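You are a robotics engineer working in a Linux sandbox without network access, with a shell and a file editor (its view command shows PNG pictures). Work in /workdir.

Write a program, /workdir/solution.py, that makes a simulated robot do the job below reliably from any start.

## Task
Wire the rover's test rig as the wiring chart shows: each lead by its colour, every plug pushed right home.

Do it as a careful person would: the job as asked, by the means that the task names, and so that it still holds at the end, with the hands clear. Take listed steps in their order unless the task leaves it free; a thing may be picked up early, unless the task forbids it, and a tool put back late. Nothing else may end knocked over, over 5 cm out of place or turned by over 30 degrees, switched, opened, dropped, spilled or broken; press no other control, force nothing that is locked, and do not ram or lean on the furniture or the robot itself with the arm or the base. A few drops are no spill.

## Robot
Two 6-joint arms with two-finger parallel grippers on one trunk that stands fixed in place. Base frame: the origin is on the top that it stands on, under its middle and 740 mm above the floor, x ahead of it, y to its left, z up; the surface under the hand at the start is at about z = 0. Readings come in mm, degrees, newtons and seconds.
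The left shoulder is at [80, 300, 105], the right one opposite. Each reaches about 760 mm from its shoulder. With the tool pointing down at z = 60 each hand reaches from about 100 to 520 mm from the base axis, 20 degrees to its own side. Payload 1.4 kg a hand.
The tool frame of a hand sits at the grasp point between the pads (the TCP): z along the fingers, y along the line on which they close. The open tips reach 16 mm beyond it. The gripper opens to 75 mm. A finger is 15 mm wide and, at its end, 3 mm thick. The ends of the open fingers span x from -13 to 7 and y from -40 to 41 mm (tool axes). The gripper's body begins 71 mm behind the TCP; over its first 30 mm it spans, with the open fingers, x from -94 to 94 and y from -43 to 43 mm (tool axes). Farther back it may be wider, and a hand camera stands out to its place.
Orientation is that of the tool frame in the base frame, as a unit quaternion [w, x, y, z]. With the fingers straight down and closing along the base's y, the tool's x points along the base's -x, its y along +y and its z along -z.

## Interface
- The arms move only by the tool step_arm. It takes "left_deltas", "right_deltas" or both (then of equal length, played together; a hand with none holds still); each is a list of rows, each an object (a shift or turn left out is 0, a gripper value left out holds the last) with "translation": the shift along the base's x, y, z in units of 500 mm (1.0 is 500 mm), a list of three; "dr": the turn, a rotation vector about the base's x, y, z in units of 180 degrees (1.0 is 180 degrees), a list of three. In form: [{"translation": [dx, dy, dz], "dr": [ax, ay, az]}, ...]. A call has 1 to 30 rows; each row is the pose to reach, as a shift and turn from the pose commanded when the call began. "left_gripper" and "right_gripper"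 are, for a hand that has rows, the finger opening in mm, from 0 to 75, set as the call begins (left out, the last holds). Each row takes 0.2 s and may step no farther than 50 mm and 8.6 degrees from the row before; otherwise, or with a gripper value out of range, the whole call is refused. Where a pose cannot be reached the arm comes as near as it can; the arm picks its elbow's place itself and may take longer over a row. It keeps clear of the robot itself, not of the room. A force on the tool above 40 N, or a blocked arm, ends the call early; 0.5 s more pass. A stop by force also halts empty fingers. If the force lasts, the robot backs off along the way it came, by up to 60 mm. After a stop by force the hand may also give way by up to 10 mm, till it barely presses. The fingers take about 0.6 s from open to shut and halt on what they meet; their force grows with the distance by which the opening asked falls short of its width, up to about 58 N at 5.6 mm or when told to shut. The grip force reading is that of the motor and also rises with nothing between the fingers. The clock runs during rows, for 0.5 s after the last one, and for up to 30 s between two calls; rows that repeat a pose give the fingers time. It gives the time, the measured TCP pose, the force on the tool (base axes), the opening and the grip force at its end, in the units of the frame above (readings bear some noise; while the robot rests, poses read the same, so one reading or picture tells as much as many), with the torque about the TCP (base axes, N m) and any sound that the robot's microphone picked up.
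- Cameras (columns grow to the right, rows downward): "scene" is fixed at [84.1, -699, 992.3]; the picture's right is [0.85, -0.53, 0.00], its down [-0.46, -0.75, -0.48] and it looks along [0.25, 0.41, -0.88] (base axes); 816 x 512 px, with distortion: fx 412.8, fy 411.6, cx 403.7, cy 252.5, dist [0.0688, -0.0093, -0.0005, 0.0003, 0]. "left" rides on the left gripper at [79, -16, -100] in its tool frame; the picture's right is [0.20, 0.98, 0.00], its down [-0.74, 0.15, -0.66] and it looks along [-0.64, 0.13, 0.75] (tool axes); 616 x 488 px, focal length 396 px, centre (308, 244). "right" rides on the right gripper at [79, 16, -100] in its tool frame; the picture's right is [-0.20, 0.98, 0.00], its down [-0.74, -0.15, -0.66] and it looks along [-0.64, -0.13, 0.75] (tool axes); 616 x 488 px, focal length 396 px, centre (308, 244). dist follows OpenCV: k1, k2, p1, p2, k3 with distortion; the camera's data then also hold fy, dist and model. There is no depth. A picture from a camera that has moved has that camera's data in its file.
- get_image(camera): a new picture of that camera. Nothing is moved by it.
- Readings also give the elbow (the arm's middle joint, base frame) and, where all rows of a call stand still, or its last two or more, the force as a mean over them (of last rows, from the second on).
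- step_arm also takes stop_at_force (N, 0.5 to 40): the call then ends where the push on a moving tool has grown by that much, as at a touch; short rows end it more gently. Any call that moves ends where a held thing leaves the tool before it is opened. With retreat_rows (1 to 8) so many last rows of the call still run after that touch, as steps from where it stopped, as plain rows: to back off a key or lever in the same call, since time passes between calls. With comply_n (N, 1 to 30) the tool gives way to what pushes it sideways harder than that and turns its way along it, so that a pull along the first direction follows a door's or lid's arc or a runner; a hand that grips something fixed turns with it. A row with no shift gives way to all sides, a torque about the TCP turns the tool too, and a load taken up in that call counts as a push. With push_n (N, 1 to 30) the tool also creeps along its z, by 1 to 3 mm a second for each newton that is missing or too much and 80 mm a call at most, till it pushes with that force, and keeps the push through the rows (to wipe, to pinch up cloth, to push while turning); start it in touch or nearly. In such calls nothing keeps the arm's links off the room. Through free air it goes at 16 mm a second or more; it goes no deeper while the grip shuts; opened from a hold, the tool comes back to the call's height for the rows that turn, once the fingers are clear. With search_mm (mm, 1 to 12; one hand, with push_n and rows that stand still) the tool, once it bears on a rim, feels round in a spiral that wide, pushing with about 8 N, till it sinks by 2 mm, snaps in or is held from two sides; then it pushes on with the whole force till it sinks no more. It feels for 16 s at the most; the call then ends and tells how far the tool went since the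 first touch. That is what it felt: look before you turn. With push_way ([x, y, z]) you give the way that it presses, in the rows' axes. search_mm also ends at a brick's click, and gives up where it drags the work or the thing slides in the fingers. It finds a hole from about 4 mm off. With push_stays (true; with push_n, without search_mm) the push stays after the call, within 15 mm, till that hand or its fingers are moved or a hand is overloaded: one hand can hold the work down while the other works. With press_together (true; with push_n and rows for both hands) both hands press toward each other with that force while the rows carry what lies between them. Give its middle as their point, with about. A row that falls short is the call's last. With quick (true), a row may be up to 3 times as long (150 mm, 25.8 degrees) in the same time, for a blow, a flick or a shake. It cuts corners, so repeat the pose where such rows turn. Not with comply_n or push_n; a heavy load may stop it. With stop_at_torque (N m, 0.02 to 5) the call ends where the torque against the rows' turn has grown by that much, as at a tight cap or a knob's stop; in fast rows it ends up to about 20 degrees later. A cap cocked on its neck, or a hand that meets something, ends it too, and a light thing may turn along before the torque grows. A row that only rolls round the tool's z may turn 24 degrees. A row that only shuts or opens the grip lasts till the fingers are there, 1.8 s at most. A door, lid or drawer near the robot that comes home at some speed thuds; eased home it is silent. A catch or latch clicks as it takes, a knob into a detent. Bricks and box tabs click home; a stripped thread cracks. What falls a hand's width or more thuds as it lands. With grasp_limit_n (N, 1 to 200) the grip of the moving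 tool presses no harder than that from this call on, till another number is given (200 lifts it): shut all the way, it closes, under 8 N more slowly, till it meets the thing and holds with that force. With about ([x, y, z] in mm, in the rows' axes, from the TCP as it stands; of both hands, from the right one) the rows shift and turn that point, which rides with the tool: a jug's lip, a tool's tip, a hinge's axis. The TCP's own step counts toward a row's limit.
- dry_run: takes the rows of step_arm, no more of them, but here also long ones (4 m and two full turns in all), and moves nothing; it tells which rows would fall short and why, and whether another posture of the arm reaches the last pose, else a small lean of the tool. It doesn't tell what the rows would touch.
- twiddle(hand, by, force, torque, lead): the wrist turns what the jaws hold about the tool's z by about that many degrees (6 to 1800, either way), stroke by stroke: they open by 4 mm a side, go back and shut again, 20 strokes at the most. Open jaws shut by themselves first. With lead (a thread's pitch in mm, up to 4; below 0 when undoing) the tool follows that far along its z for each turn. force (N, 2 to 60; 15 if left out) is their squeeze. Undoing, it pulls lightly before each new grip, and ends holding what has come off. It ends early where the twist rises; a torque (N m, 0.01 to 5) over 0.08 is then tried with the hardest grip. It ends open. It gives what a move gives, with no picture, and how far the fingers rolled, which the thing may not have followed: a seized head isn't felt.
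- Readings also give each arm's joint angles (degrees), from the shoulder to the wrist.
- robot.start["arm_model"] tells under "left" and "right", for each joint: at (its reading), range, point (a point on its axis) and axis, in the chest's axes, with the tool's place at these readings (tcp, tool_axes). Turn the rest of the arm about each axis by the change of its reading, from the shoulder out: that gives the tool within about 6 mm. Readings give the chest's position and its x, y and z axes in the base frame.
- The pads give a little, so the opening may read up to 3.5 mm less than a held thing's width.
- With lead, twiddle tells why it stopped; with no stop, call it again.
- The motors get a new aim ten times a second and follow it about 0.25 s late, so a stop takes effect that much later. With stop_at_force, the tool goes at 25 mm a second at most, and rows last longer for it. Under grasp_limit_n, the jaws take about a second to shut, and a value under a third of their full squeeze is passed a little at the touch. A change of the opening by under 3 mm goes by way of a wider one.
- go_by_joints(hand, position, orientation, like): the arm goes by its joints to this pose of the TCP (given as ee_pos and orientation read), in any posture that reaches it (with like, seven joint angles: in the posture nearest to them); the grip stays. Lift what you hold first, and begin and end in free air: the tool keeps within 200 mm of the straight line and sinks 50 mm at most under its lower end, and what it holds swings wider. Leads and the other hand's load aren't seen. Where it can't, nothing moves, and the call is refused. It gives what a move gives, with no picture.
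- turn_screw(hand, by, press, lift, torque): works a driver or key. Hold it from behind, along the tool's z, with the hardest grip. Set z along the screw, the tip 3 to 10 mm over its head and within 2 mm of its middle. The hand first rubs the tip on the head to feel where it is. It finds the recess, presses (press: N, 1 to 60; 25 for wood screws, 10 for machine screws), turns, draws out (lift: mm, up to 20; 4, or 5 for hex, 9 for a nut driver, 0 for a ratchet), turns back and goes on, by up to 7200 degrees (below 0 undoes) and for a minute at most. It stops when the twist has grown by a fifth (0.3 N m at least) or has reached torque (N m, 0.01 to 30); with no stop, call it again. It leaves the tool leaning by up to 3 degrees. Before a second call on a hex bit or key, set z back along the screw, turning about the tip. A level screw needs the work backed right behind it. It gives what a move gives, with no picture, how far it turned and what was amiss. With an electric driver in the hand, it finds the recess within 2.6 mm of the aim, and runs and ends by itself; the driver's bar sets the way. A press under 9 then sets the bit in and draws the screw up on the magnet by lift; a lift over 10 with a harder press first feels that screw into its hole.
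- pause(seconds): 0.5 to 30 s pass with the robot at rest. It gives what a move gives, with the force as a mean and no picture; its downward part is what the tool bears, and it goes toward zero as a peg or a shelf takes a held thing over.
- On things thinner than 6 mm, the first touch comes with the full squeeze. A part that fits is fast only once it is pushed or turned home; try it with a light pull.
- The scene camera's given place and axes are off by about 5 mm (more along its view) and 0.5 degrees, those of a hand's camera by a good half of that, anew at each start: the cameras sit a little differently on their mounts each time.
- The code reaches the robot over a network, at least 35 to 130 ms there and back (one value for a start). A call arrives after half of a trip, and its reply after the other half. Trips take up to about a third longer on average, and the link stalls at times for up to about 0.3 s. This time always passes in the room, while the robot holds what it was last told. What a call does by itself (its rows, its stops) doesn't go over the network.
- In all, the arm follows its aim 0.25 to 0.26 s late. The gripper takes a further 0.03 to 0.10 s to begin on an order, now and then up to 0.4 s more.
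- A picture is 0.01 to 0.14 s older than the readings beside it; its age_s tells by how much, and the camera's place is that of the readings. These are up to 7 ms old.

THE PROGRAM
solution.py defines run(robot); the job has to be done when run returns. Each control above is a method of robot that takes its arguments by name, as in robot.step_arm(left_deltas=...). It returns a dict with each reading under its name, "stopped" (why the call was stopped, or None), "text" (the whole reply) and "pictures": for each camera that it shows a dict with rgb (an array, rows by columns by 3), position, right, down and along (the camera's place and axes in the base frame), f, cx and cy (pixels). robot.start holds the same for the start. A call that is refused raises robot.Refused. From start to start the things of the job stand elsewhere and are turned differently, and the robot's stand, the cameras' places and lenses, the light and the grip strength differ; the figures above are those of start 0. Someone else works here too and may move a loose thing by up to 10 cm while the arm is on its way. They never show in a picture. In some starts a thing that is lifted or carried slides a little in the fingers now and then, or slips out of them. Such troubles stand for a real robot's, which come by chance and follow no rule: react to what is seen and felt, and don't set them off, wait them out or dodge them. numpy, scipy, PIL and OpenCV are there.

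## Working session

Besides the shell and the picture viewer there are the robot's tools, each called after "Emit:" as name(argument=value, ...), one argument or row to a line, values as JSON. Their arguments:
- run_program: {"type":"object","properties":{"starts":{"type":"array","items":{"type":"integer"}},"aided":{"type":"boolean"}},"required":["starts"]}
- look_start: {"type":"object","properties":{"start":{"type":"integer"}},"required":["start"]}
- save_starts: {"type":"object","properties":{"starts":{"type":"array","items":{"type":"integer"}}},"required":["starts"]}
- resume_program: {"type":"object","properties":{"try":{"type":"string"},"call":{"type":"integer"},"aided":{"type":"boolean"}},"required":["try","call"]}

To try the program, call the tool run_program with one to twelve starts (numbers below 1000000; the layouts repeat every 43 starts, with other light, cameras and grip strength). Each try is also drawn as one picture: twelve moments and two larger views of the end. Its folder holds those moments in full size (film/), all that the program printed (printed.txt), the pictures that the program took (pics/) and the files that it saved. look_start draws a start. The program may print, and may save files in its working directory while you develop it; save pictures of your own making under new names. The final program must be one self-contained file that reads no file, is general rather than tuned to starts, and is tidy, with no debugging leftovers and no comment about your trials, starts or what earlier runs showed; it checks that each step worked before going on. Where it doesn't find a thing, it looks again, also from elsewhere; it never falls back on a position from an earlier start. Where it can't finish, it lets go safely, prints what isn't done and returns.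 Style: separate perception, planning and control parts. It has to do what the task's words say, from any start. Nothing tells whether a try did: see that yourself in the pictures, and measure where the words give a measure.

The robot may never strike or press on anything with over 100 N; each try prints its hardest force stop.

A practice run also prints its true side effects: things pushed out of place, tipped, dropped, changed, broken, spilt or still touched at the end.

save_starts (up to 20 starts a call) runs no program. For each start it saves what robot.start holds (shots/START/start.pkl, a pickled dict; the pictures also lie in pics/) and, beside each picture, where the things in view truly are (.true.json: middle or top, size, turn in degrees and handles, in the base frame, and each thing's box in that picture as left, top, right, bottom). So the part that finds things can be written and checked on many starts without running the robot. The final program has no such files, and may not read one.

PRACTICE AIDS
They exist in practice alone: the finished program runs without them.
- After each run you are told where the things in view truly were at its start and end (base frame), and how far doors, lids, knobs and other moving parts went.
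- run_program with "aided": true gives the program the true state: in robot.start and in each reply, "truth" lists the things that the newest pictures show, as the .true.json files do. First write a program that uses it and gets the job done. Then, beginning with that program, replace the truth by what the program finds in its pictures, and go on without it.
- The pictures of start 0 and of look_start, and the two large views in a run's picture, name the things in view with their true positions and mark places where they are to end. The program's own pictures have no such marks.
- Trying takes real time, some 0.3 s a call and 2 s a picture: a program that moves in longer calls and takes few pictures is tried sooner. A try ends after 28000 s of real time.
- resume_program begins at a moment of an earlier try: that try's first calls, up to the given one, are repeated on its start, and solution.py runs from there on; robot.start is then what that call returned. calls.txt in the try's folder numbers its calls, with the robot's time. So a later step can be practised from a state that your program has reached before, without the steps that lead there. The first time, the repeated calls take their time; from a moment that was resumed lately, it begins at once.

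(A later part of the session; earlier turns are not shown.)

```bash
cd /workdir && cat src/70_scout.py src/72_hands.py
```

```text
# ======================================================================================
# Control: looking about
# ======================================================================================

class Scout:
    """Moves the hand cameras about, and keeps the room and the calibration up to date with what they see."""

    def __init__(self, arms, room, planner):
        self.arms, self.room, self.planner = arms, room, planner
        self.calibration = room.calibration
        self.marks = RigMarks()
        self.worker = None

    def travel(self, arm, pose, opening=None):
        """Take an empty hand to a pose, with the other arm out of its way."""
        for other in self.arms.values():
            if other is not arm:
                self.park(other)
        arm.follow(self.planner.route(arm.side, arm.joints, arm.joints_for(pose)), opening=opening)

    def visit(self, arm, pose):
        """Take a wide open hand to a pose for a picture; tell whether it got there."""
        try:
            self.travel(arm, pose, 75)
        except Setback:
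            return False
        return True

    def park(self, arm):
        goal = self.planner.aloft(np.zeros(6))
        if np.abs(arm.joints - goal).max() > 4:
            arm.follow(self.planner.route(arm.side, arm.joints, goal))

    def look(self, arm):
        view = arm.look()
        self.register(view)
        return view

    def register(self, view):
        """Correct a view's pose by the rig's marks in it, also if the rig has been moved; tell whether it worked."""
        expected = (view.sample(view.clear, self.room.rig.at(MARKS[None])) > 0.9).sum()
        for reach, least in ((8, 3), (35, 5), (130, 6), (8, 1)):
            if expected >= (3 if reach < 20 else 10) and self._take_marks(view, reach, least):
                return reach < 20 or self._take_marks(view, 8, 3)
        return False

    def _take_marks(self, view, reach, least):
        marks, pixels = self.marks.find(view, self.room.rig, reach)
        taken = len(marks) >= least and (self.calibration.update(view, marks, pixels) or (
            len(marks) >= 6 and self.calibration.update(view, marks, pixels, rig_moved=True)))
        view.tool = self.calibration.tool(view.side, view.joints)
        return taken

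    def measure_cameras(self):
        """Find each camera's place on its hand, from a picture that shows the fingertips against the table."""
        for arm in self.arms.values():
            arm.open(75)
            mount = measure_mount(arm.look())
            for turn, reach in ((0, 170), (-35, 170), (35, 170), (60, 200), (20, 260)):
                if mount is not None:
                    break
                facing = MIRROR[arm.side] * turn
                self.visit(arm, Pose(FOOT[arm.side] + level(facing) * reach + UP * 135, hand_axes(facing, 0)))
                mount = measure_mount(arm.look())
            arm.mount = mount or arm.mount

    def find_rig(self):
        """Look over the table between the arms till the sockets show."""
        for (turn, reach, tilt), side in product(((25, 215, 8), (5, 260, 10), (50, 250, 10), (25, 150, 0),
                                                  (30, 320, 15), (-20, 230, 8)), reversed(SIDES)):
            arm, facing = self.arms[side], MIRROR[side] * turn
            self.calibration.guess_rig(Pose(FOOT[side] + level(facing) * (reach + 15), rot_z(-90)))
            self.visit(arm, Pose(FOOT[side] + level(facing) * reach + UP * (140 + tilt), hand_axes(facing, tilt)))
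            view = arm.look()
            if all(self._take_marks(view, within, 6) for within in (150, 35, 8)):
                self.marks.learn(view, self.room.rig)
                self.worker = min(self.arms.values(), key=lambda a: norm(FOOT[a.side] - self.room.rig.p))
                return
        raise GiveUp("the rig was not found")

    def rig_views(self, stations, tilt=0):
        """The worker's registered pictures of the rig; a station is a spot on it, a distance and a turn."""
        worker = self.worker
        for u, v, distance, turn in stations:
            rig = self.room.rig
            pose = self.planner.viewpoint(worker.side, worker.mount, rig.at(vec(u, v, TOP + 5)), distance,
                                          heading(rig.R[:, 1]) + turn, tilt)
            if pose is not None and self.visit(worker, pose):
                view = worker.look()
                if self.register(view):
                    yield view

    def calibrate(self):
        for view in self.rig_views(((0, 20, 220, 0), (-75, 45, 175, 25), (75, 45, 175, -25), (0, 30, 170, -50),
                                    (0, 30, 170, 50))):
            self.marks.learn(view, self.room.rig)

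    def find_rig_again(self):
        next(self.rig_views(((0, 30, 250, 0), (-40, 30, 290, 30), (40, 30, 290, -30), (0, 30, 340, 0)), 10), None)

    def seated_gaps(self):
        """How far each seated plug stands proud of its socket; None for one that is not made out."""
        evidence = {socket: [] for socket in self.room.seated}
        for view in self.rig_views(((-70, 30, 200, 15), (-30, 50, 200, -25), (0, 20, 200, 0), (30, 50, 200, 25),
                                    (70, 30, 200, -15)), 20):
            for socket, colour in self.room.seated.items():
                evidence[socket].append(gap_evidence(view, colour, self.room.rig.at(SOCKETS[socket])))
        return {socket: standing_gap(seen) for socket, seen in evidence.items()}

    def gap_seen(self, arm, socket):
        """How far a plug stands proud, as the camera sees it from where it is; None if it is not made out."""
        view = arm.look()
        if not self.register(view):
            return None
        return standing_gap([gap_evidence(view, self.room.seated[socket], self.room.rig.at(SOCKETS[socket]))])

    def calibrate_helper(self):
        helper = next(arm for arm in self.arms.values() if arm is not self.worker)
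        for u, distance in ((50, 220), (20, 290)):
            spot = self.room.rig.at(vec(u * MIRROR[helper.side], 35, TOP + 5))
            pose = self.planner.viewpoint(helper.side, helper.mount, spot, distance)
            if pose is not None and self.visit(helper, pose):
                self.look(helper)

    def read_chart(self):
        """Look at the chart from one place after another till the colour of each of its dots has been seen twice."""
        arm, votes = self.worker, np.zeros((len(CHART_DOTS), len(COLOURS)))
        for distance, turn in product((380, 440, 320), (0, -15, 15, -30, 30)):
            chart = self.room.chart or self.room.likely_chart
            pose = self.planner.viewpoint(arm.side, arm.mount, chart.at(vec(0, -45, 150)), distance,
                                          heading(chart.R[:, 1]) + turn, 50)
            if pose is None or not self.visit(arm, pose):
                continue
            view = self.look(arm)
            chart = find_chart(view, self.room.likely_chart)
            seen = dot_votes(view, chart)
            if seen is not None:
                self.room.chart, votes = chart, votes + seen
            if wiring_of(votes, 2):
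                break
        wiring = wiring_of(votes, 1)
        if wiring is None:
            raise GiveUp("the chart could not be read")
        return wiring

    def sight_plugs(self, view, colour):
        """Note the loose plugs of a colour that a picture shows, and forget those that it should show and does not."""
        tethered = self.room.anchor(colour) is not None
        found = [plug for plug in find_plugs(view, colour, self.room.is_open, tethered)
                 if self.room.in_sight(view.camera.p, plug.middle) and self.room.trouble(plug) < 3]
        kept = [plug for plug in self.room.plugs[colour]
                if all(norm(plug.middle - new.middle) > 45 for new in found)
                and not (shows(view, plug) and norm(plug.middle - view.camera.p) < 300)]
        self.room.plugs[colour] = sorted(found + kept, key=lambda plug: -plug.score)[:1 if tethered else 2]
        return found

    def search(self, colours, spots, distance=290):
        """Look at one spot after another till each colour is found; a lead is followed from one end to the other."""
        seen = np.full((1, 3), np.inf)
        while True:
            known = [self.room.plugs[colour] for colour in colours]
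            far_ends = [ends[0].point(GRIP_SPOT + LEAD_LENGTH) for ends in known
                        if len(ends) == 1 and self.room.anchor(ends[0].colour) is None]
            spot = next((spot for spot in far_ends + ([] if all(known) else spots) if spot[0] > 20
                         and self.room.is_open(spot) and np.linalg.norm((seen - spot)[:, :2], axis=1).min() > 25), None)
            if spot is None:
                return
            seen = np.vstack([seen, spot])
            view = self.view_of(spot, distance)
            if view is not None:
                seen = np.vstack([seen, self._covered(view)])
                for colour in colours:
                    self.sight_plugs(view, colour)

    def view_of(self, spot, distance):
        """A picture of a spot by the handier arm; None if neither gets one."""
        for arm in sorted(self.arms.values(), key=lambda a: norm(FOOT[a.side] - spot) - 120 * (a is self.worker)):
            pose = self.planner.viewpoint(arm.side, arm.mount, spot, distance)
            if pose is not None and self.visit(arm, pose):
                return self.look(arm)
        return None

    @staticmethod
    def _covered(view):
        """Spots on the table that a picture shows well, with room round them."""
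        spots = grid(np.arange(0, ROOM_BACK, 30), np.arange(-900, 901, 30), BODY_RADIUS).reshape(-1, 3)
        around = spots[:, None] + np.array([level(yaw) * 62 for yaw in range(0, 360, 45)])
        near = np.linalg.norm(spots - view.camera.p, axis=1) < 410
        return spots[near & (view.sample(view.clear, around).min(axis=1) > 0.5)]

    def tether_spots(self, socket, likely):
        """Spots where the free end of a seated lead may lie, the likeliest first."""
        anchor = self.room.rig.at(SOCKETS[socket] * vec(1, 1, 0))
        spots = [anchor + level(yaw) * TETHER + UP * 15 for yaw in range(0, 360, 15)]
        return sorted(spots, key=lambda spot: norm(spot - likely))[:11]

    def table_spots(self):
        """Spots all over the table, those beside the rig first."""
        middle = self.room.rig.p[1]
        rounds = (((330, 460), (400,)), ((330, 460), (540, 260)), ((230, 560), (400, 260, 540)),
                  ((330, 460, 560, 230), (130, 660)), ((0, 120), (150, 260, 400, 540)))
        return [vec(x, middle + wing * aside, BODY_RADIUS)
                for asides, xs in rounds for wing in (-1, 1) for aside in asides for x in xs]


# ======================================================================================
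# Control: handling plugs
# ======================================================================================

LOOSE_GAP, BLOCKED_GAP = 0.9, 1.9     # under a plug that needs another push, and under one that rests on a lead


class Handler:
    """Picks plugs up, lays them down, swivels them in the grip, and pushes or pulls those in a socket."""

    def __init__(self, scout):
        self.scout, self.room, self.planner = scout, scout.room, scout.planner

    def inspect(self, arm, plug, pin_away):
        """Look closely at a plug; give it as it really lies, and the picture."""
        facing = plug.yaw + (0 if pin_away else 180)
        facing += 65 if wrap(heading(plug.middle - FOOT[arm.side]) - facing) > 0 else -65
        pose = self.planner.viewpoint(arm.side, arm.mount, plug.middle, 185, facing)
        if pose is None:
            raise Setback(f"there is no view of the {plug.colour} plug")
        self.scout.travel(arm, pose, GRIP_OPENING)
        view = self.scout.look(arm)
        near = [new for new in self.scout.sight_plugs(view, plug.colour) if norm(new.middle - plug.middle) < 60]
        if not near:
            self.room.plugs[plug.colour] = [known for known in self.room.plugs[plug.colour] if known is not plug]
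            raise Setback(f"the {plug.colour} plug is not where it was seen")
        return near[0], view

    def pick(self, arm, plug, grasp):
        """Take a plug in a firm grip; give it as it lay, and the grasp as it was made."""
        plug, first = self.inspect(arm, plug, grasp.pin_away)
        grasp = self.planner.regrasp(grasp, plug)
        if grasp is None:
            raise Setback(f"the {plug.colour} plug lies out of reach")
        self.scout.travel(arm, grasp.pose(plug).shifted(UP * 32))
        closer = fit_plug([first, self.scout.look(arm)], plug, self.room.anchor(plug.colour) is not None)
        if closer.score > 0.25 and norm(closer.middle - plug.middle) < 20:
            plug = closer
        if grasp.for_work and grasp.slant(plug) < PICK_SLANTS[0] + 3:
            grasp = self.planner.regrasp(grasp, plug) or grasp
        pose = grasp.pose(plug)
        arm.line(pose.shifted(UP * 16), GRIP_POINT, 12)
        arm.settle(pose.shifted(UP * 16), GRIP_POINT)
        rise = resting_height(plug.dip) - BODY_RADIUS
        self.touch_down(arm, pose.shifted(-UP * rise))
        if rise > 4:
            arm.line(arm.pose.shifted(UP * (rise - 1.5)), GRIP_POINT, 6)
        arm.grip_firmly()
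        if not arm.holds_plug:
            raise Setback(f"the fingers did not close on the {plug.colour} plug alone")
        return plug, grasp

    @staticmethod
    def touch_down(arm, pose):
        """Lower the hand toward a pose, and past it, till the table stops it."""
        arm.line(pose.shifted(UP * 7), GRIP_POINT, 5)
        height = arm.pose.at(GRIP_POINT)[2]
        for depth in np.arange(-4, 14, 3):
            arm.follow([arm.joints_for(pose.shifted(-UP * depth))])
            before, height = height, arm.pose.at(GRIP_POINT)[2]
            if before - height < 1.2 and height - (pose.at(GRIP_POINT)[2] - depth) > 2:
                return

    def tow(self, arm, colour, pose):
        arm.follow(self.planner.route(arm.side, arm.joints, arm.joints_for(pose), colour))
        self.check_grip(arm, colour)

    @staticmethod
    def check_grip(arm, colour):
        if not arm.holds_plug:
            raise Setback(f"the {colour} plug slipped out of the fingers")

    def lift(self, arm, height):
        arm.follow([self.planner.raised(arm.side, arm.joints, height)])

    def release(self, arm):
        """Open the fingers and draw them back."""
        pose = arm.pose
        arm.open(GRIP_OPENING if self.room.is_open(pose.p) else SOCKET_OPENING)
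        arm.line(pose.shifted(UP * 12 - pose.R[:, 2] * 15), step=12)

    def let_go(self, arm):
        self.release(arm)
        self.lift(arm, arm.pose.p[2] + 45)

    def lay_down(self, arm, plug, grasp, laid):
        """Lay a plug that was just picked up somewhere else, towing its lead."""
        place = laid.middle * vec(1, 1, 0) + UP * resting_height(plug.dip)
        goal = grasp.pose(Plug(laid.colour, place, plug_axis(laid.yaw, plug.dip)))
        self.tow(arm, laid.colour, goal.shifted(UP * 20))
        arm.line(goal.shifted(UP * 2), GRIP_POINT, 6)
        self.let_go(arm)

    def lay_out(self, arm, layout, height):
        """Hoist the held lead and let its other end down where it is to lie; the next tow lays it down."""
        end = layout.free_end
        over = self.planner.hanging(arm.side, layout.landing, height)
        if over is None:
            raise Setback(f"there is no room to lay the {end.colour} lead out")
        start = self.planner.raised(arm.side, arm.joints, 170)
        arm.follow([start, self.planner.hoisted(start)])
        arm.follow([self.planner.hoisted(over), over])
        arm.rest(6)
        self.check_grip(arm, end.colour)

    def put_down(self, arm, layout):
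        """Leave the held plug on the table, where the layout has the free end."""
        end = layout.free_end
        grasp = self.planner.grasp(arm.side, end, True)
        if grasp is not None:
            self.tow(arm, end.colour, grasp.pose(end).shifted(UP * 26))
        self.let_go(arm)

    def grip_standing(self, arm, colour, socket, axes=None):
        """Close the fingers on the plug in a socket; give it as they hold it."""
        held = Plug(colour, GRIP_POINT, rot_y(STANDING_SLANT) @ UP, 1)
        if axes is None:
            with self.room.without(socket):
                axes = self.planner.upright(arm.side, arm.mount, held, socket)
        if axes is None:
            raise Setback(f"socket {SOCKET_NAMES[socket]} is out of reach")

        def grip_pose(rise):
            return Pose.placing(held.point(0), self.room.rig.at(SOCKETS[socket]) + UP * rise, axes)

        self.scout.travel(arm, grip_pose(32), GRIP_OPENING)
        view = arm.look()
        if not self.scout.register(view):
            raise Setback(f"socket {SOCKET_NAMES[socket]} could not be made out")
        gap = np.clip(standing_gap([gap_evidence(view, colour, self.room.rig.at(SOCKETS[socket]))]) or 0, 0, 3)
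        for rise in (30, 14, gap):
            arm.line(grip_pose(rise), GRIP_POINT, 6)
            arm.settle(grip_pose(rise), GRIP_POINT, 1.5)
        arm.grip_gently()
        if arm.opening < 9:
            del self.room.seated[socket]
            raise Setback(f"the {colour} plug has left socket {SOCKET_NAMES[socket]}")
        return held

    @staticmethod
    def push_home(arm, held):
        """Push a plug down its socket till it goes no further, or plainly is not in it."""
        with suppress(Setback):
            for force, step in arm.press(held.tip, -UP, uprighted(arm.pose.R, held)):
                depth = TOP - arm.pose.at(held.tip)[2]
                if (force > 10 and depth < 4.5) or (force > 14 and depth > PIN_LENGTH - 2 and step < 0.8):
                    break
        arm.relax()

    @staticmethod
    def pull_out(arm, held):
        """Draw a plug up out of its socket; tell whether it came."""
        start = arm.pose
        for _ in arm.press(GRIP_POINT, UP, start.R):
            if arm.pose.at(held.tip)[2] > TOP - 2:
                arm.line(start.shifted(UP * max(TOP + 12 - start.at(held.tip)[2], 5)), GRIP_POINT, 6)
                return True
        arm.relax()
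        return False

    def leave(self, arm, socket):
        """Let go of a plug in its socket; give the gap that is seen under it."""
        self.release(arm)
        gap = self.scout.gap_seen(arm, socket) or 0
        self.lift(arm, arm.pose.p[2] + 45)
        return gap

    def push_again(self, arm, colour, socket):
        """Push a seated plug once more; give the gap that is then seen under it."""
        self.push_home(arm, self.grip_standing(arm, colour, socket))
        return self.leave(arm, socket)

    def turn(self, arm, colour, socket, axes, angle):
        """Turn a seated plug in its socket, and push it again; give the gap that is then seen under it."""
        held = self.grip_standing(arm, colour, socket, axes)
        start, hole = arm.pose, self.room.rig.at(SOCKETS[socket])
        spindle = start.local(hole)
        for part in np.linspace(0, angle, 2 + int(abs(angle) / 35))[1:]:
            arm.line(Pose.placing(spindle, hole, rot_z(part) @ start.R), spindle, load=arm.loading(spindle, -2 * UP))
        self.push_home(arm, held)
        return self.leave(arm, socket)

    def leave_home(self, arm, colour, socket):
        """Leave a plug in its socket, pushing it again if it stands proud; tell whether it then seems home."""
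        return self.leave(arm, socket) <= LOOSE_GAP or self.push_again(arm, colour, socket) < BLOCKED_GAP

    def unplug(self, arm, colour, socket):
        """Pull a seated plug out; give it as the fingers hold it."""
        held = self.grip_standing(arm, colour, socket)
        if not self.pull_out(arm, held):
            raise Setback(f"the {colour} plug would not come out")
        del self.room.seated[socket]
        return held

    def swivel(self, arm, slant, layout):
        """Turn the held plug toward the camera: its pin bears on the rig while the hand circles round it."""
        colour = layout.free_end.colour
        plan = self.planner.swivel(arm.side, slant, layout, layout.socket in self.room.seated)
        if plan is None:
            raise Setback(f"there is no room to swivel the {colour} plug")
        self.tow(arm, colour, plan.poses()[0].shifted(UP * 28 - level(plan.yaw) * 12))
        before = self.room.rig
        self.scout.look(arm)
        moved = self.room.rig @ before.inverse()
        poses, ahead = [moved @ pose for pose in plan.poses()], moved.R @ level(plan.yaw)
        arm.line(poses[0].shifted(-ahead * 9), PIVOT, 8)
        arm.settle(poses[0].shifted(-ahead * 9), PIVOT, 1.5)
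        arm.grip_lightly()
        with suppress(Setback):
            self._circle(arm, poses, ahead)
        arm.grip_firmly()
        self.check_grip(arm, colour)
        arm.line(arm.pose.shifted(-ahead * 6))
        self.lift(arm, 85)
        self.check_grip(arm, colour)

    @staticmethod
    def _circle(arm, poses, ahead):
        """Go through the poses of a swivel, pushing ahead just hard enough to keep up with them."""
        push = 0.8
        for pose in poses:
            for _ in range(5):
                arm.follow([arm.joints_for(pose)], load=arm.loading(PIVOT, ahead * push))
                behind = (pose.at(PIVOT) - arm.pose.at(PIVOT)) @ ahead
                push = np.clip(push + np.clip(0.15 * behind, -0.5, 0.5), 0.3, 3.5)
                if behind < 3:
                    break
```

```bash
cd /workdir && cat src/50_room.py src/52_planner.py
```

```text
# ======================================================================================
# Planning: the room
# ======================================================================================

LEAD_LENGTH = 292                 # from one plug's grip spot to the other's
ARCH_TOP, TOWING_TOP = 170, 105   # over seated leads, an empty hand and one that tows stay this high
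ROOM_LEFT, ROOM_BACK = 600, 725   # the side wall from the rig's middle, the back wall from the robot
TABLE_FRONT = -30
POSTS = [(ORIGIN, 62, 80), (ORIGIN, 30, 900)] + [(FOOT[side], 66, 125) for side in SIDES]
GRIP_OPENING, SOCKET_OPENING = 28, 21     # round a plug on the table, and round one on the rig
BOX_FRONT = 54
RIG_BOXES = ([((-PLATE_HALF, PLATE_FRONT, 0), (PLATE_HALF, PLATE_BACK, PLATE_TOP)),
              ((-HUB_HALF, HUB_FRONT, 0), (HUB_HALF, HUB_BACK, TOP))]
             + [((u - 23, BOX_FRONT, 0), (u + 23, 150, 43)) for u in SOCKETS[5:, 0]])
FINGER_BALLS = np.array([[2, 1, 13, 3], [-5, 1, 13, 3], [-4, 2, 0, 7], [-18, 2, -3, 8], [-4, 4, -18, 10],
                         [-32, 3, -15, 9], [-46, 4, -27, 11], [-8, 9, -42, 15], [-60, 5, -40, 13]], float)
PARKED_ARM = np.array([[(-100, -100, 0), (100, 100, 450)], [(0, -85, 230), (350, 85, 450)]], float)
HAND_BALLS = np.array([[x, y, -76, 24] for x in (-74, -42, -10) for y in (-22, 22)] + [[-44, 0, -120, 48]], float)


def box_distances(points, boxes):
    """Each point's distance from the nearest of some boxes, below zero inside."""
    low, high = np.array(boxes, float).transpose(1, 0, 2)
    beyond = np.maximum(low - points[:, None], points[:, None] - high)
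    return (np.linalg.norm(np.maximum(beyond, 0), axis=2) + np.minimum(beyond.max(axis=2), 0)).min(axis=1)


def line_distances(points, start, end):
    shares = np.clip((points - start) @ (end - start) / max(norm(end - start), 1) ** 2, 0, 1)
    return np.linalg.norm(points - start - np.outer(shares, end - start), axis=1)


def post_distances(points, foot, radius, height):
    out, over = np.linalg.norm(points[:, :2] - foot[:2], axis=1) - radius, points[:, 2] - height
    return np.hypot(np.maximum(out, 0), np.maximum(over, 0)) + np.minimum(np.maximum(out, over), 0)


class Room:
    """What stands on the table, as far as it is known."""

    def __init__(self, calibration):
        self.calibration = calibration
        self.chart = None
        self.seated = {}
        self.plugs = {colour: [] for colour in COLOURS}
        self.troubles = {colour: [] for colour in COLOURS}

    @property
    def rig(self):
        return self.calibration.rig

    @property
    def likely_chart(self):
        """The chart stands behind the rig and faces the robot."""
        x, y, _ = self.rig.at(vec(0, (PLATE_FRONT + PLATE_BACK) / 2, 0))
        return chart_pose(x + 185, y, -90)

    def anchor(self, colour):
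        """The socket that holds this lead, or None."""
        return next((socket for socket, held in self.seated.items() if held == colour), None)

    @contextmanager
    def without(self, socket):
        """The room as it is for a hand that is to grip the plug in a socket."""
        seated, self.seated = self.seated, {other: held for other, held in self.seated.items() if other != socket}
        try:
            yield
        finally:
            self.seated = seated

    @property
    def side_wall(self):
        """How far left there is surely room: the wall stands clear of the rig, and of every lead."""
        return max([self.rig.p[1] + ROOM_LEFT] + [end.middle[1] + 65 for ends in self.plugs.values() for end in ends])

    def is_open(self, spots):
        """Whether each spot is on the open table, where a loose plug can lie."""
        spots = np.reshape(spots, (-1, 3)) * vec(1, 1, 0)
        gaps = [box_distances(self.rig.local(spots), RIG_BOXES), self._chart_distances(spots) - 10,
                self._post_distances(spots), spots[:, 0] - TABLE_FRONT, ROOM_BACK - spots[:, 0],
                self.rig.p[1] + ROOM_LEFT + 60 - spots[:, 1]]
        return np.min(gaps, axis=0) > 10

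    def in_sight(self, eye, spot):
        points = np.linspace(eye, spot + 5 * UP, 50)
        return np.min([self._chart_distances(points), self._rig_distances(points, 1), self._post_distances(points)]) > 0

    def distances(self, points):
        """How far points are from the rig with its seated plugs, the chart, the walls and the robot's posts."""
        return np.min([self._rig_distances(points), self._chart_distances(points) - 12, self._post_distances(points),
                       self.side_wall - points[:, 1], ROOM_BACK - points[:, 0]], axis=0)

    def gaps(self, side, q, towing=False, opening=GRIP_OPENING):
        """The gap round an arm, and how far it is over the leads on the table and on the rig."""
        fingers = FINGER_BALLS + vec(0, BODY_RADIUS if towing else opening / 2, 0, 0)
        hand = np.vstack([fingers, fingers * vec(1, -1, 1, 1), HAND_BALLS, vec(86, 17 * MIRROR[side], -108, 26)])
        (shoulder, elbow, knuckle, wrist), tool = skeleton(side, q)
        true_tool = self.calibration.tool(side, q)
        middles = np.vstack([true_tool.at(hand[:, :3]), elbow, (elbow + knuckle) / 2, knuckle, wrist])
        radii = np.r_[hand[:, 3], 55, 35, 50, 45]
        other_arm = PARKED_ARM + FOOT[side] * vec(1, -1, 1)
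        over_table = middles[:, 2] - radii
        as_read = tool.at(hand[:, :3])
        own_body = np.minimum(line_distances(as_read, shoulder, elbow) - 35, self._post_distances(as_read) - 5)
        gap = min((np.minimum(self.distances(middles), box_distances(middles, other_arm)) - radii).min(),
                  (own_body - hand[:, 3]).min(),
                  (over_table + np.where(radii < 20, 20, 0)).min())
        headroom = over_table.min() - 15
        if towing:
            plug = true_tool.at(GRIP_POINT[None])
            headroom = min(headroom, min(self.distances(plug)[0], plug[0, 2] - 5, self._arch_distance(plug)) - 34)
        if self.seated:
            ends = SOCKETS[list(self.seated)]
            arches = [(ends.min(axis=0) - 15, np.r_[ends.max(axis=0)[:2] + 15, TOWING_TOP if towing else ARCH_TOP])]
            headroom = min(headroom, (box_distances(self.rig.local(middles), arches) - radii).min())
        return float(gap), float(headroom)

    def free_near(self, sockets):
        """Whether a lead in these sockets could fall over another socket that is still free."""
        free = [i for i in range(len(SOCKETS)) if i not in self.seated and i not in sockets]
        return bool((line_distances(SOCKETS[free], SOCKETS[sockets[0]], SOCKETS[sockets[-1]]) < 100).any())

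    def crowding(self, colour, spot):
        """How far a spot is from the other loose leads."""
        points = [np.linspace(ends[0].tip, ends[-1].tip if len(ends) > 1 else ends[0].point(200), 60)
                  for other, ends in self.plugs.items() if other != colour and ends]
        return np.linalg.norm(np.vstack(points)[:, :2] - spot[:2], axis=1).min() if points else np.inf

    def note_trouble(self, plug):
        self.troubles[plug.colour].append(plug.middle)

    def trouble(self, plug, within=30):
        """How often a plug of this colour could not be taken at about this spot."""
        return sum(norm(spot - plug.middle) < within for spot in self.troubles[plug.colour])

    def _rig_distances(self, points, first_box=0):
        plugs = [(SOCKETS[i] - 7, SOCKETS[i] + vec(7, 7, 38)) for i in self.seated]
        return box_distances(self.rig.local(points), RIG_BOXES[first_box:] + plugs)

    def _arch_distance(self, point):
        """How far a point is from the walls that the wired leads stand in."""
        ends = self.rig.at(SOCKETS)
        aside = min((line_distances(point * vec(1, 1, 0) + UP * TOP, ends[a], ends[b])[0]
                     for a, b in combinations(self.seated, 2) if self.seated[a] == self.seated[b]), default=np.inf)
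        return np.hypot(aside, max(point[0, 2] - ARCH_TOP + 20, 0))

    @staticmethod
    def _post_distances(points):
        return np.min([post_distances(points, *post) for post in POSTS], axis=0)

    def _chart_distances(self, points):
        if self.chart is None:
            return box_distances(self.likely_chart.local(points), [((-300, -25, -99), (300, 200, CHART_HEIGHT))])
        return box_distances(self.chart.local(points), [((-CHART_HALF, 0, -99), (CHART_HALF, 170, CHART_HEIGHT))])


# ======================================================================================
# Planning: poses and ways
# ======================================================================================
# A plug is picked up at a slant well below zero, and swivelled in the grip till the camera
# sees its pin and a hand that is tilted a little holds it upright.

WORK_SLANTS, PICK_SLANTS = (-6, 42), (-70, -61)      # the latter: the least, and the best
STANDING_SLANT = 12               # at which a plug in a socket is gripped
STRAIGHTEST = 45                  # at a straighter elbow, the joints' friction reads as a great force
TETHER, TAUT = 200, 235           # how far from its socket a lead's free end lies, and how far it can be taken
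SWIVEL_TETHER = 200               # how far from there it can be stood upright
HANG_HEIGHT, UPRIGHT_HANG_HEIGHT = 335, 255     # of a hand from which a lead just hangs clear of the table
PIVOT = vec(3, 0, 10.5)           # where a swivelled plug's axis passes between the pads
SWIVEL_RADIUS, FIRST_TILT, LAST_LEAN = 26, -11, 20


@dataclass
class Grasp:
    side: str
    tilt: float
    pin_away: bool
    for_work: bool = True
    cost: float = 0.

    def pose(self, plug):
        return Pose.placing(GRIP_POINT, plug.middle, hand_axes(plug.yaw + (0 if self.pin_away else 180), self.tilt))

    def slant(self, plug):
        return self.tilt + (plug.dip - 90 if self.pin_away else 90 - plug.dip)


@dataclass
class Swivel:
    """The hand's way round a pin that bears on the foot of an upright face of the rig.

    The hand first goes ahead till the plug is nearly upright, and then tilts about the plug.
    """
    corner: np.ndarray
    yaw: float
    slant: float
    last_tilt: float

    def poses(self):
        first_lean = max(FIRST_TILT - self.slant, LAST_LEAN + 6)
        first_tilt = self.slant + first_lean
        stages = ([(lean, first_tilt) for lean in np.arange(first_lean, LAST_LEAN + 3, -8)]
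                  + [(LAST_LEAN, tilt) for tilt in np.linspace(first_tilt, self.last_tilt, 7)])
        tip = self.corner - level(self.yaw) * PIN_RADIUS + UP * 5.5
        return [Pose.placing(PIVOT, tip - SWIVEL_RADIUS * plug_axis(self.yaw, 90 - lean), hand_axes(self.yaw, tilt))
                for lean, tilt in stages]


@dataclass
class Layout:
    """How a lead is laid out: the socket that is filled first, how the other end is to lie, and where it lands."""
    socket: int
    free_end: Plug
    landing: np.ndarray


class Planner:
    """Chooses poses and ways that the arms can take. A little chance makes a second try differ from the first."""

    def __init__(self, room):
        self.room, self.calibration = room, room.calibration
        self.chance = np.random.default_rng(0)

    def joints(self, side, pose, gap=2., in_passing=False, opening=GRIP_OPENING):
        """The joint readings for a pose that the arm can take with this gap round it, else None."""
        q = self.calibration.joints(side, pose)
        if q is None or min((q - JOINT_MIN).min(), (JOINT_MAX - q).min()) < 3.5 or q[2] < STRAIGHTEST:
            return None
        if norm(skeleton(side, q)[0][3, :2] - FOOT[side][:2]) < 45:
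            return None
        room, headroom = self.room.gaps(side, q, opening=opening)
        return q if room >= gap and (headroom >= 0 or not in_passing) else None

    def can(self, side, *poses, **room):
        return all(self.joints(side, pose, **room) is not None for pose in poses)

    def cheapest(self, options, allowed, dither=0.3):
        """The cheapest of some (cost, option) pairs that is allowed, or None."""
        ranked = sorted(options, key=lambda option: option[0] + dither * self.chance.random())
        return next((option for _, option in ranked if allowed(option)), None)

    @staticmethod
    def aloft(q):
        """The joints of the arm drawn up and in, facing the way it does."""
        return vec(q[0], -2, 72, 80, 90, q[5])

    @staticmethod
    def hoisted(q):
        """The joints of the arm held so high that a lead hangs clear of everything."""
        return vec(q[0], -4, 52, 50, 90, 0)

    def route(self, side, start, goal, towed=None):
        """Joint waypoints up from the start, across, and down to the goal; low for a hand that tows a lead."""
        detours = [] if towed else [[]]
        for height in (60, 90, 120, 155, 190) if towed else (70, 120, 170, 210):
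            up, down = (self.raised(side, q, height) for q in (start, goal))
            detours += [[up, down], [up, (up + down) / 2 + vec(0, 12, -16, 4, 0, 0), down]]
        if not towed:
            detours += [[up, *map(self.aloft, ends), down] for ends in ([goal], [start], [start, goal])]
        best, least = None, np.inf
        for detour in detours:
            risk = self._risk(side, [start, *detour, goal], towed)
            if risk < 0.9 * least - 30:
                best, least = detour, risk
            if least < 30:
                break
        return [*best, goal]

    def _risk(self, side, way, towed):
        """How much room a way lacks, summed over its length."""
        points = np.vstack([np.linspace(a, b, 3 + int(np.abs(b - a).max() / 3)) for a, b in zip(way, way[1:])])
        spots = np.array([forward(side, q).p for q in points])
        gap, headroom = np.array([self.room.gaps(side, q, towed is not None) for q in points]).T
        lack = 30 * np.maximum(-gap, 0) + 2 * np.maximum(8 - gap, 0) + np.maximum(-headroom, 0)
        anchor = self.room.anchor(towed)
        if anchor is not None:
            lack += np.maximum(np.linalg.norm(spots - self.room.rig.at(SOCKETS[anchor] + 10 * UP), axis=1) - TAUT, 0)
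        steps = np.linalg.norm(np.diff(spots, axis=0), axis=1) + np.abs(np.diff(points, axis=0)).max(axis=1)
        return (lack[1:] + lack[:-1]) @ steps / 2

    def raised(self, side, q, height):
        """The joints of the tool raised to a height, or as near it as the arm allows, tilting it if need be."""
        pose = self.calibration.tool(side, q)
        tries = (self.joints(side, Pose(pose.p + UP * rise, pose.R @ rot_y(tilt)), gap)
                 for gap in (0, -20) for rise in np.arange(height - pose.p[2], 0, -25) for tilt in (0, -8, 8, -16, 16))
        return next((higher for higher in tries if higher is not None), q)

    def hanging(self, side, landing, height=HANG_HEIGHT):
        """The joints at which a held lead hangs over a spot, or as near it as the arm reaches; else None."""
        spots = [landing + unit(FOOT[side] - landing) * nearer for nearer in (0, 35, 70, 105)]
        tries = (self.joints(side, Pose(spot + height * UP, hand_axes(heading(spot - FOOT[side]), tilt)), 10)
                 for spot in spots if self.room.is_open(spot) for tilt in (50, 62, 38, 75, 25))
        return next((q for q in tries if q is not None), None)

    def viewpoint(self, side, mount, spot, distance, facing=None, best_tilt=0):
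        """A pose whose camera sees a spot beyond the fingertips, from about this far."""
        sight = mount.R @ unit(vec(0, -0.3, 1))
        ahead = heading(spot - FOOT[side]) if facing is None else facing
        options = [(abs(np.log(far)) * 5 + abs(tilt - best_tilt) / 14 + abs(turn) / (70 if facing is None else 25),
                    Pose.placing(mount.p + sight * distance * far, spot, hand_axes(ahead + turn, tilt)))
                   for far in (0.8, 1, 1.2, 1.5) for tilt in (-10, 0, 10, 20, 30, 42, 54)
                   for turn in (0, -25, 25, -50, 50, -80, 80, -120, 120, 180)]
        return self.cheapest(options, lambda pose: (
            pose.p[2] > 50 and self.joints(side, pose, 12, True) is not None
            and self.room.in_sight(pose.at(mount.p), spot)))

    def grasp(self, side, plug, for_work, ways=(True, False)):
        """The best way for an arm to pick a plug up, or None. For work, its pin must point away from the camera."""
        best_tilt = PICK_SLANTS[1] + 90 - 0.6 * plug.dip
        options = []
        for pin_away, tilt in product((True,) if for_work else ways, (-18, -9, 0, 7, 14, 22, 28, 34)):
            grasp = Grasp(side, tilt, pin_away, for_work)
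            grasp.cost = abs(tilt - (best_tilt if for_work else 5)) / (10 if for_work else 30)
            if not for_work or grasp.slant(plug) > PICK_SLANTS[0]:
                options.append((grasp.cost, grasp))

        def allowed(grasp):
            pose = grasp.pose(plug)
            return self.can(side, *[pose.shifted(UP * rise) for rise in (0, 50)])
        return self.cheapest(options, allowed)

    def regrasp(self, grasp, plug):
        """The same kind of grasp, for a plug that is now known better."""
        return self.grasp(grasp.side, plug, grasp.for_work, (grasp.pin_away,))

    def swivel(self, side, slant, layout, tethered):
        """Where a plug that is held at this slant is best swivelled: near where its lead lies, and near its socket."""
        rig = self.room.rig
        faces = [(vec(u, HUB_FRONT, PLATE_TOP + 3), 90) for u in range(-72, 73, 18)]
        for way in (-1, 1):
            faces += [(vec(way * u, PLATE_FRONT, 0), 90) for u in (120, 135, 150)]
            faces += [(vec(way * u, BOX_FRONT, PLATE_TOP + 3), 90) for u in (128, 140)]
            faces += [(vec(way * PLATE_HALF, v, 0), 90 + 90 * way) for v in (-20, 10, 35)]
        options = []
        for (corner, facing), turn, tilt in product(faces, (0, -15, 15, -28, 28), (35, 31, 39, 27)):
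            least = PICK_SLANTS[1 if corner[2] else 0]      # over the plate, the fingers cannot begin any lower
            swivel = Swivel(rig.at(corner), heading(rig.R[:, 0]) + facing + turn, max(slant, least), tilt)
            span = norm((corner - SOCKETS[layout.socket])[:2])
            cost = (norm(swivel.corner - layout.free_end.middle) / 120 + max(0, span - 110) / 25
                    + (turn / 16) ** 2 + abs(35 - tilt) / 8)
            options += [(cost, swivel)] if span < SWIVEL_TETHER or not tethered else []

        def allowed(swivel):
            poses = swivel.poses()
            return self.can(side, poses[-1], poses[0], poses[-7], poses[0].shifted(UP * 40),
                            poses[-1].shifted(UP * 25), opening=SOCKET_OPENING)
        return self.cheapest(options, allowed)

    def layout(self, side, colour, sockets):
        """The layout that leaves a lead's second plug easy to pick up, else any that can be made, else None."""
        def possible(layout):
            return self.hanging(side, layout.landing) is not None

        def handy(layout):
            return (possible(layout) and self._graspable(side, layout.free_end)
                    and self.swivel(side, PICK_SLANTS[0], layout, True) is not None)
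        options = self._layouts(colour, sockets)
        return self.cheapest(options, handy, 0.6) or self.cheapest(options, possible, 2)

    def _layouts(self, colour, sockets):
        """The layouts with their costs. Beside the rig there is more room than before it.

        As the held plug is taken to the rig's front, the other one is drawn that way and turns.
        A lead that hangs from a device would end up twisted by a whole turn, so the hub is filled first.
        """
        rig, room = self.room.rig, self.room
        twisted = 8 if room.free_near(sockets) else 1.5
        seated = rig.at(SOCKETS[[socket for socket in room.seated if socket not in sockets]] * vec(1, 1, 0))
        options = []
        for socket, yaw in product(sockets, range(0, 360, 10)):
            anchor, drift = rig.at(SOCKETS[socket] * vec(1, 1, 0)), 12 * level(yaw) @ rig.R[:, 0]
            end = Plug(colour, anchor + level(yaw - drift) * TETHER + UP * BODY_RADIUS, level(yaw + 2 * drift))
            gap = room.distances(end.point([-40, 0, 50])).min()
            crossed = (line_distances(seated, anchor, end.middle) < 30).sum()
            from_feet = min(norm(end.middle - foot) for foot in FOOT.values())
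            u, v, _ = rig.local(end.middle)
            cost = (max(0, 60 - gap) / 15 + max(0, 40 - room.crowding(colour, end.middle)) / 25 + crossed
                    + np.clip((PLATE_HALF + 70 - abs(u)) / 20, 0, 3.5) + abs(v - 10) / 100
                    + max(0, 240 - from_feet) / 25 + 2 * room.trouble(end, 70) + twisted * (socket not in HUB))
            options += [(cost, Layout(socket, end, anchor + level(yaw) * (TAUT + 40)))] if gap > 10 else []
        return options

    def rearrangement(self, worker, end, socket):
        """For a seated lead whose free end the worker cannot take: how to pick that up, and the new layout."""
        grasps = [self.grasp(side, end, False, (pin_away,)) for side, pin_away in product(SIDES, (True, False))]
        options = []
        for (cost, layout), grasp, turn in product(self._layouts(end.colour, [socket]), filter(None, grasps),
                                                   (0, -25, 25, -50, 50)):
            laid = Plug(end.colour, layout.free_end.middle, level(layout.free_end.yaw + turn))
            cost += grasp.cost + norm(laid.middle - end.middle) / 60 + abs(turn) / 30 + (grasp.side != worker)
            if 30 < norm(laid.middle - end.middle) < 1.5 * TETHER:
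                options.append((cost, (grasp, Layout(socket, laid, layout.landing))))
        return self.cheapest(options, lambda option: (
            self._can_lay(option[0], option[1].free_end) and self._graspable(worker, option[1].free_end)))

    def _can_lay(self, grasp, laid):
        pose = grasp.pose(laid)
        ends = laid.point([-PIN_LENGTH, 50])
        return (self.room.is_open(ends).all() and ends[:, 0].min() > TABLE_FRONT + 70
                and self.room.distances(ends[:1])[0] > 25 and self.can(grasp.side, pose, pose.shifted(UP * 50)))

    def _graspable(self, side, plug):
        """Whether a plug can be taken for work, also if it comes to lie a little otherwise."""
        return all(self.grasp(side, Plug(plug.colour, plug.middle + plug.axis * shift, level(plug.yaw + turn)), True)
                   for shift, turn in ((-20, -18), (-20, 18), (25, -18), (25, 18)))

    def upright(self, side, mount, held, socket):
        """Tool axes that hold a plug upright over a socket, with room to spare and the rig's marks in sight."""
        rig = self.room.rig
        hole = rig.at(SOCKETS[socket])
        options = []
        for turn, lean in product(range(-75, 76, 15), (0, -3, 3)):
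            axes = hand_axes(heading(rig.R[:, 1]) + turn, slant_of(held) + lean)
            camera = Pose.placing(held.tip, hole, axes) @ mount
            seen = camera.local(rig.at(MARKS))
            in_sight = (np.abs(seen[:, :2] / seen[:, 2:] + vec(0, 0.2)) < vec(0.68, 0.36)).all(axis=1).sum()
            twist = abs(wrap(heading(rig.R[:, 1]) + turn - heading(hole - FOOT[side])))
            cramp = max(0, 125 - norm((camera.p - FOOT[side])[:2]))
            options.append((abs(turn) / 40 + twist / 60 + abs(lean) + max(0, 8 - in_sight) / 4 + cramp / 8, axes))
        for gap in (2, -3, -8):
            axes = self.cheapest(options, lambda axes: self.can(
                side, *[Pose.placing(held.tip, hole + UP * rise, axes) for rise in (-PIN_LENGTH, 5, 30)],
                gap=gap, opening=SOCKET_OPENING))
            if axes is not None:
                return axes
        return None

    def twist(self, anchor, lying, socket, axes):
        """How far a lead is twisted when a hand has taken its free end from where it lay into a socket.

        Turning either plug to the left in its socket takes so much twist out.
        """
        rig = self.room.rig
        chord, lay = (heading(spot - SOCKETS[anchor]) for spot in (SOCKETS[socket], rig.local(lying)))
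        if anchor not in HUB and abs(lay) > 90:
            chord += 360
        return 2 * (chord - 90) + wrap(90 - lay) - wrap(heading(rig.R.T @ axes[:, 1]) - 180)

    def stroke(self, side, socket, angle):
        """Tool axes from which a plug can be turned in its socket by the most of an angle, and that much; or None."""
        rig, way = self.room.rig, np.sign(angle)
        turns = way * np.arange(-60, 61, 10)
        axes = [hand_axes(heading(rig.R[:, 1]) + turn, STANDING_SLANT) for turn in turns]
        with self.room.without(socket):
            free = [self.can(side, *[Pose.placing(GRIP_POINT, rig.at(SOCKETS[socket]) + UP * (GRIP_SPOT + rise), R)
                                     for rise in (0, 32)], gap=1, opening=SOCKET_OPENING) for R in axes]
        options = [(abs(abs(angle) - 10 * (last - first)) + abs(turns[first] + turns[last]) / 8,
                    (axes[first], turns[last] - turns[first]))
                   for first, last in combinations(range(len(turns)), 2) if all(free[first:last + 1])]
        return self.cheapest(options, lambda option: abs(option[1]) > 20)

    def relay(self, worker, ends):
        """For a lead that the worker cannot take: which end to move, how, and where to lay it."""
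        rig = self.room.rig
        options = []
        for side, end in product(SIDES, ends):
            grasp = self.grasp(side, end, False)
            if grasp is None:
                continue
            other = next((e for e in ends if e is not end), None)
            tail = other.middle if other else end.point(GRIP_SPOT + LEAD_LENGTH)
            wing = np.sign(rig.local(end.middle)[0])
            for u, v, yaw in product(range(230, 500, 45), range(-190, 260, 45), range(0, 360, 20)):
                laid = Plug(end.colour, rig.at(vec(wing * u, v, BODY_RADIUS)), level(yaw))
                back = tail - laid.middle
                dragged = Plug(end.colour, laid.middle + unit(back) * min(norm(back), LEAD_LENGTH), unit(back))
                cost = (grasp.cost + norm(laid.middle - end.middle) / 150 + abs(wrap(yaw - heading(-back))) / 30
                        + max(0, LEAD_LENGTH - 20 - norm(back)) / 40 + (u - 230) / 300
                        + max(0, 20 - self.room.crowding(end.colour, end.middle)) / 8 + 2 * self.room.trouble(end))
                options.append((cost, (end, grasp, laid, dragged if norm(back) > LEAD_LENGTH + 40 else None)))

        def handy(plug):
            further = Plug(plug.colour, plug.middle + 25 * unit(plug.middle - FOOT[worker]) * vec(1, 1, 0), plug.axis)
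            turned = [Plug(plug.colour, plug.middle, level(plug.yaw + turn)) for turn in (-20, 20)]
            return (self.room.crowding(plug.colour, plug.middle) > 35 and not self.room.trouble(plug) and all(
                self.can(worker, Grasp(worker, 28, True).pose(p).shifted(UP * 30)) for p in [further] + turned))

        def possible(option):
            return self._can_lay(*option[1:3])

        def helpful(option):
            return possible(option) and any(plug is not None and handy(plug) for plug in option[2:])

        halfway = [(norm(option[2].middle - FOOT[worker]) / 100 + cost / 3, option) for cost, option in options]
        return self.cheapest(options, helpful) or self.cheapest(halfway, possible, 2)
```

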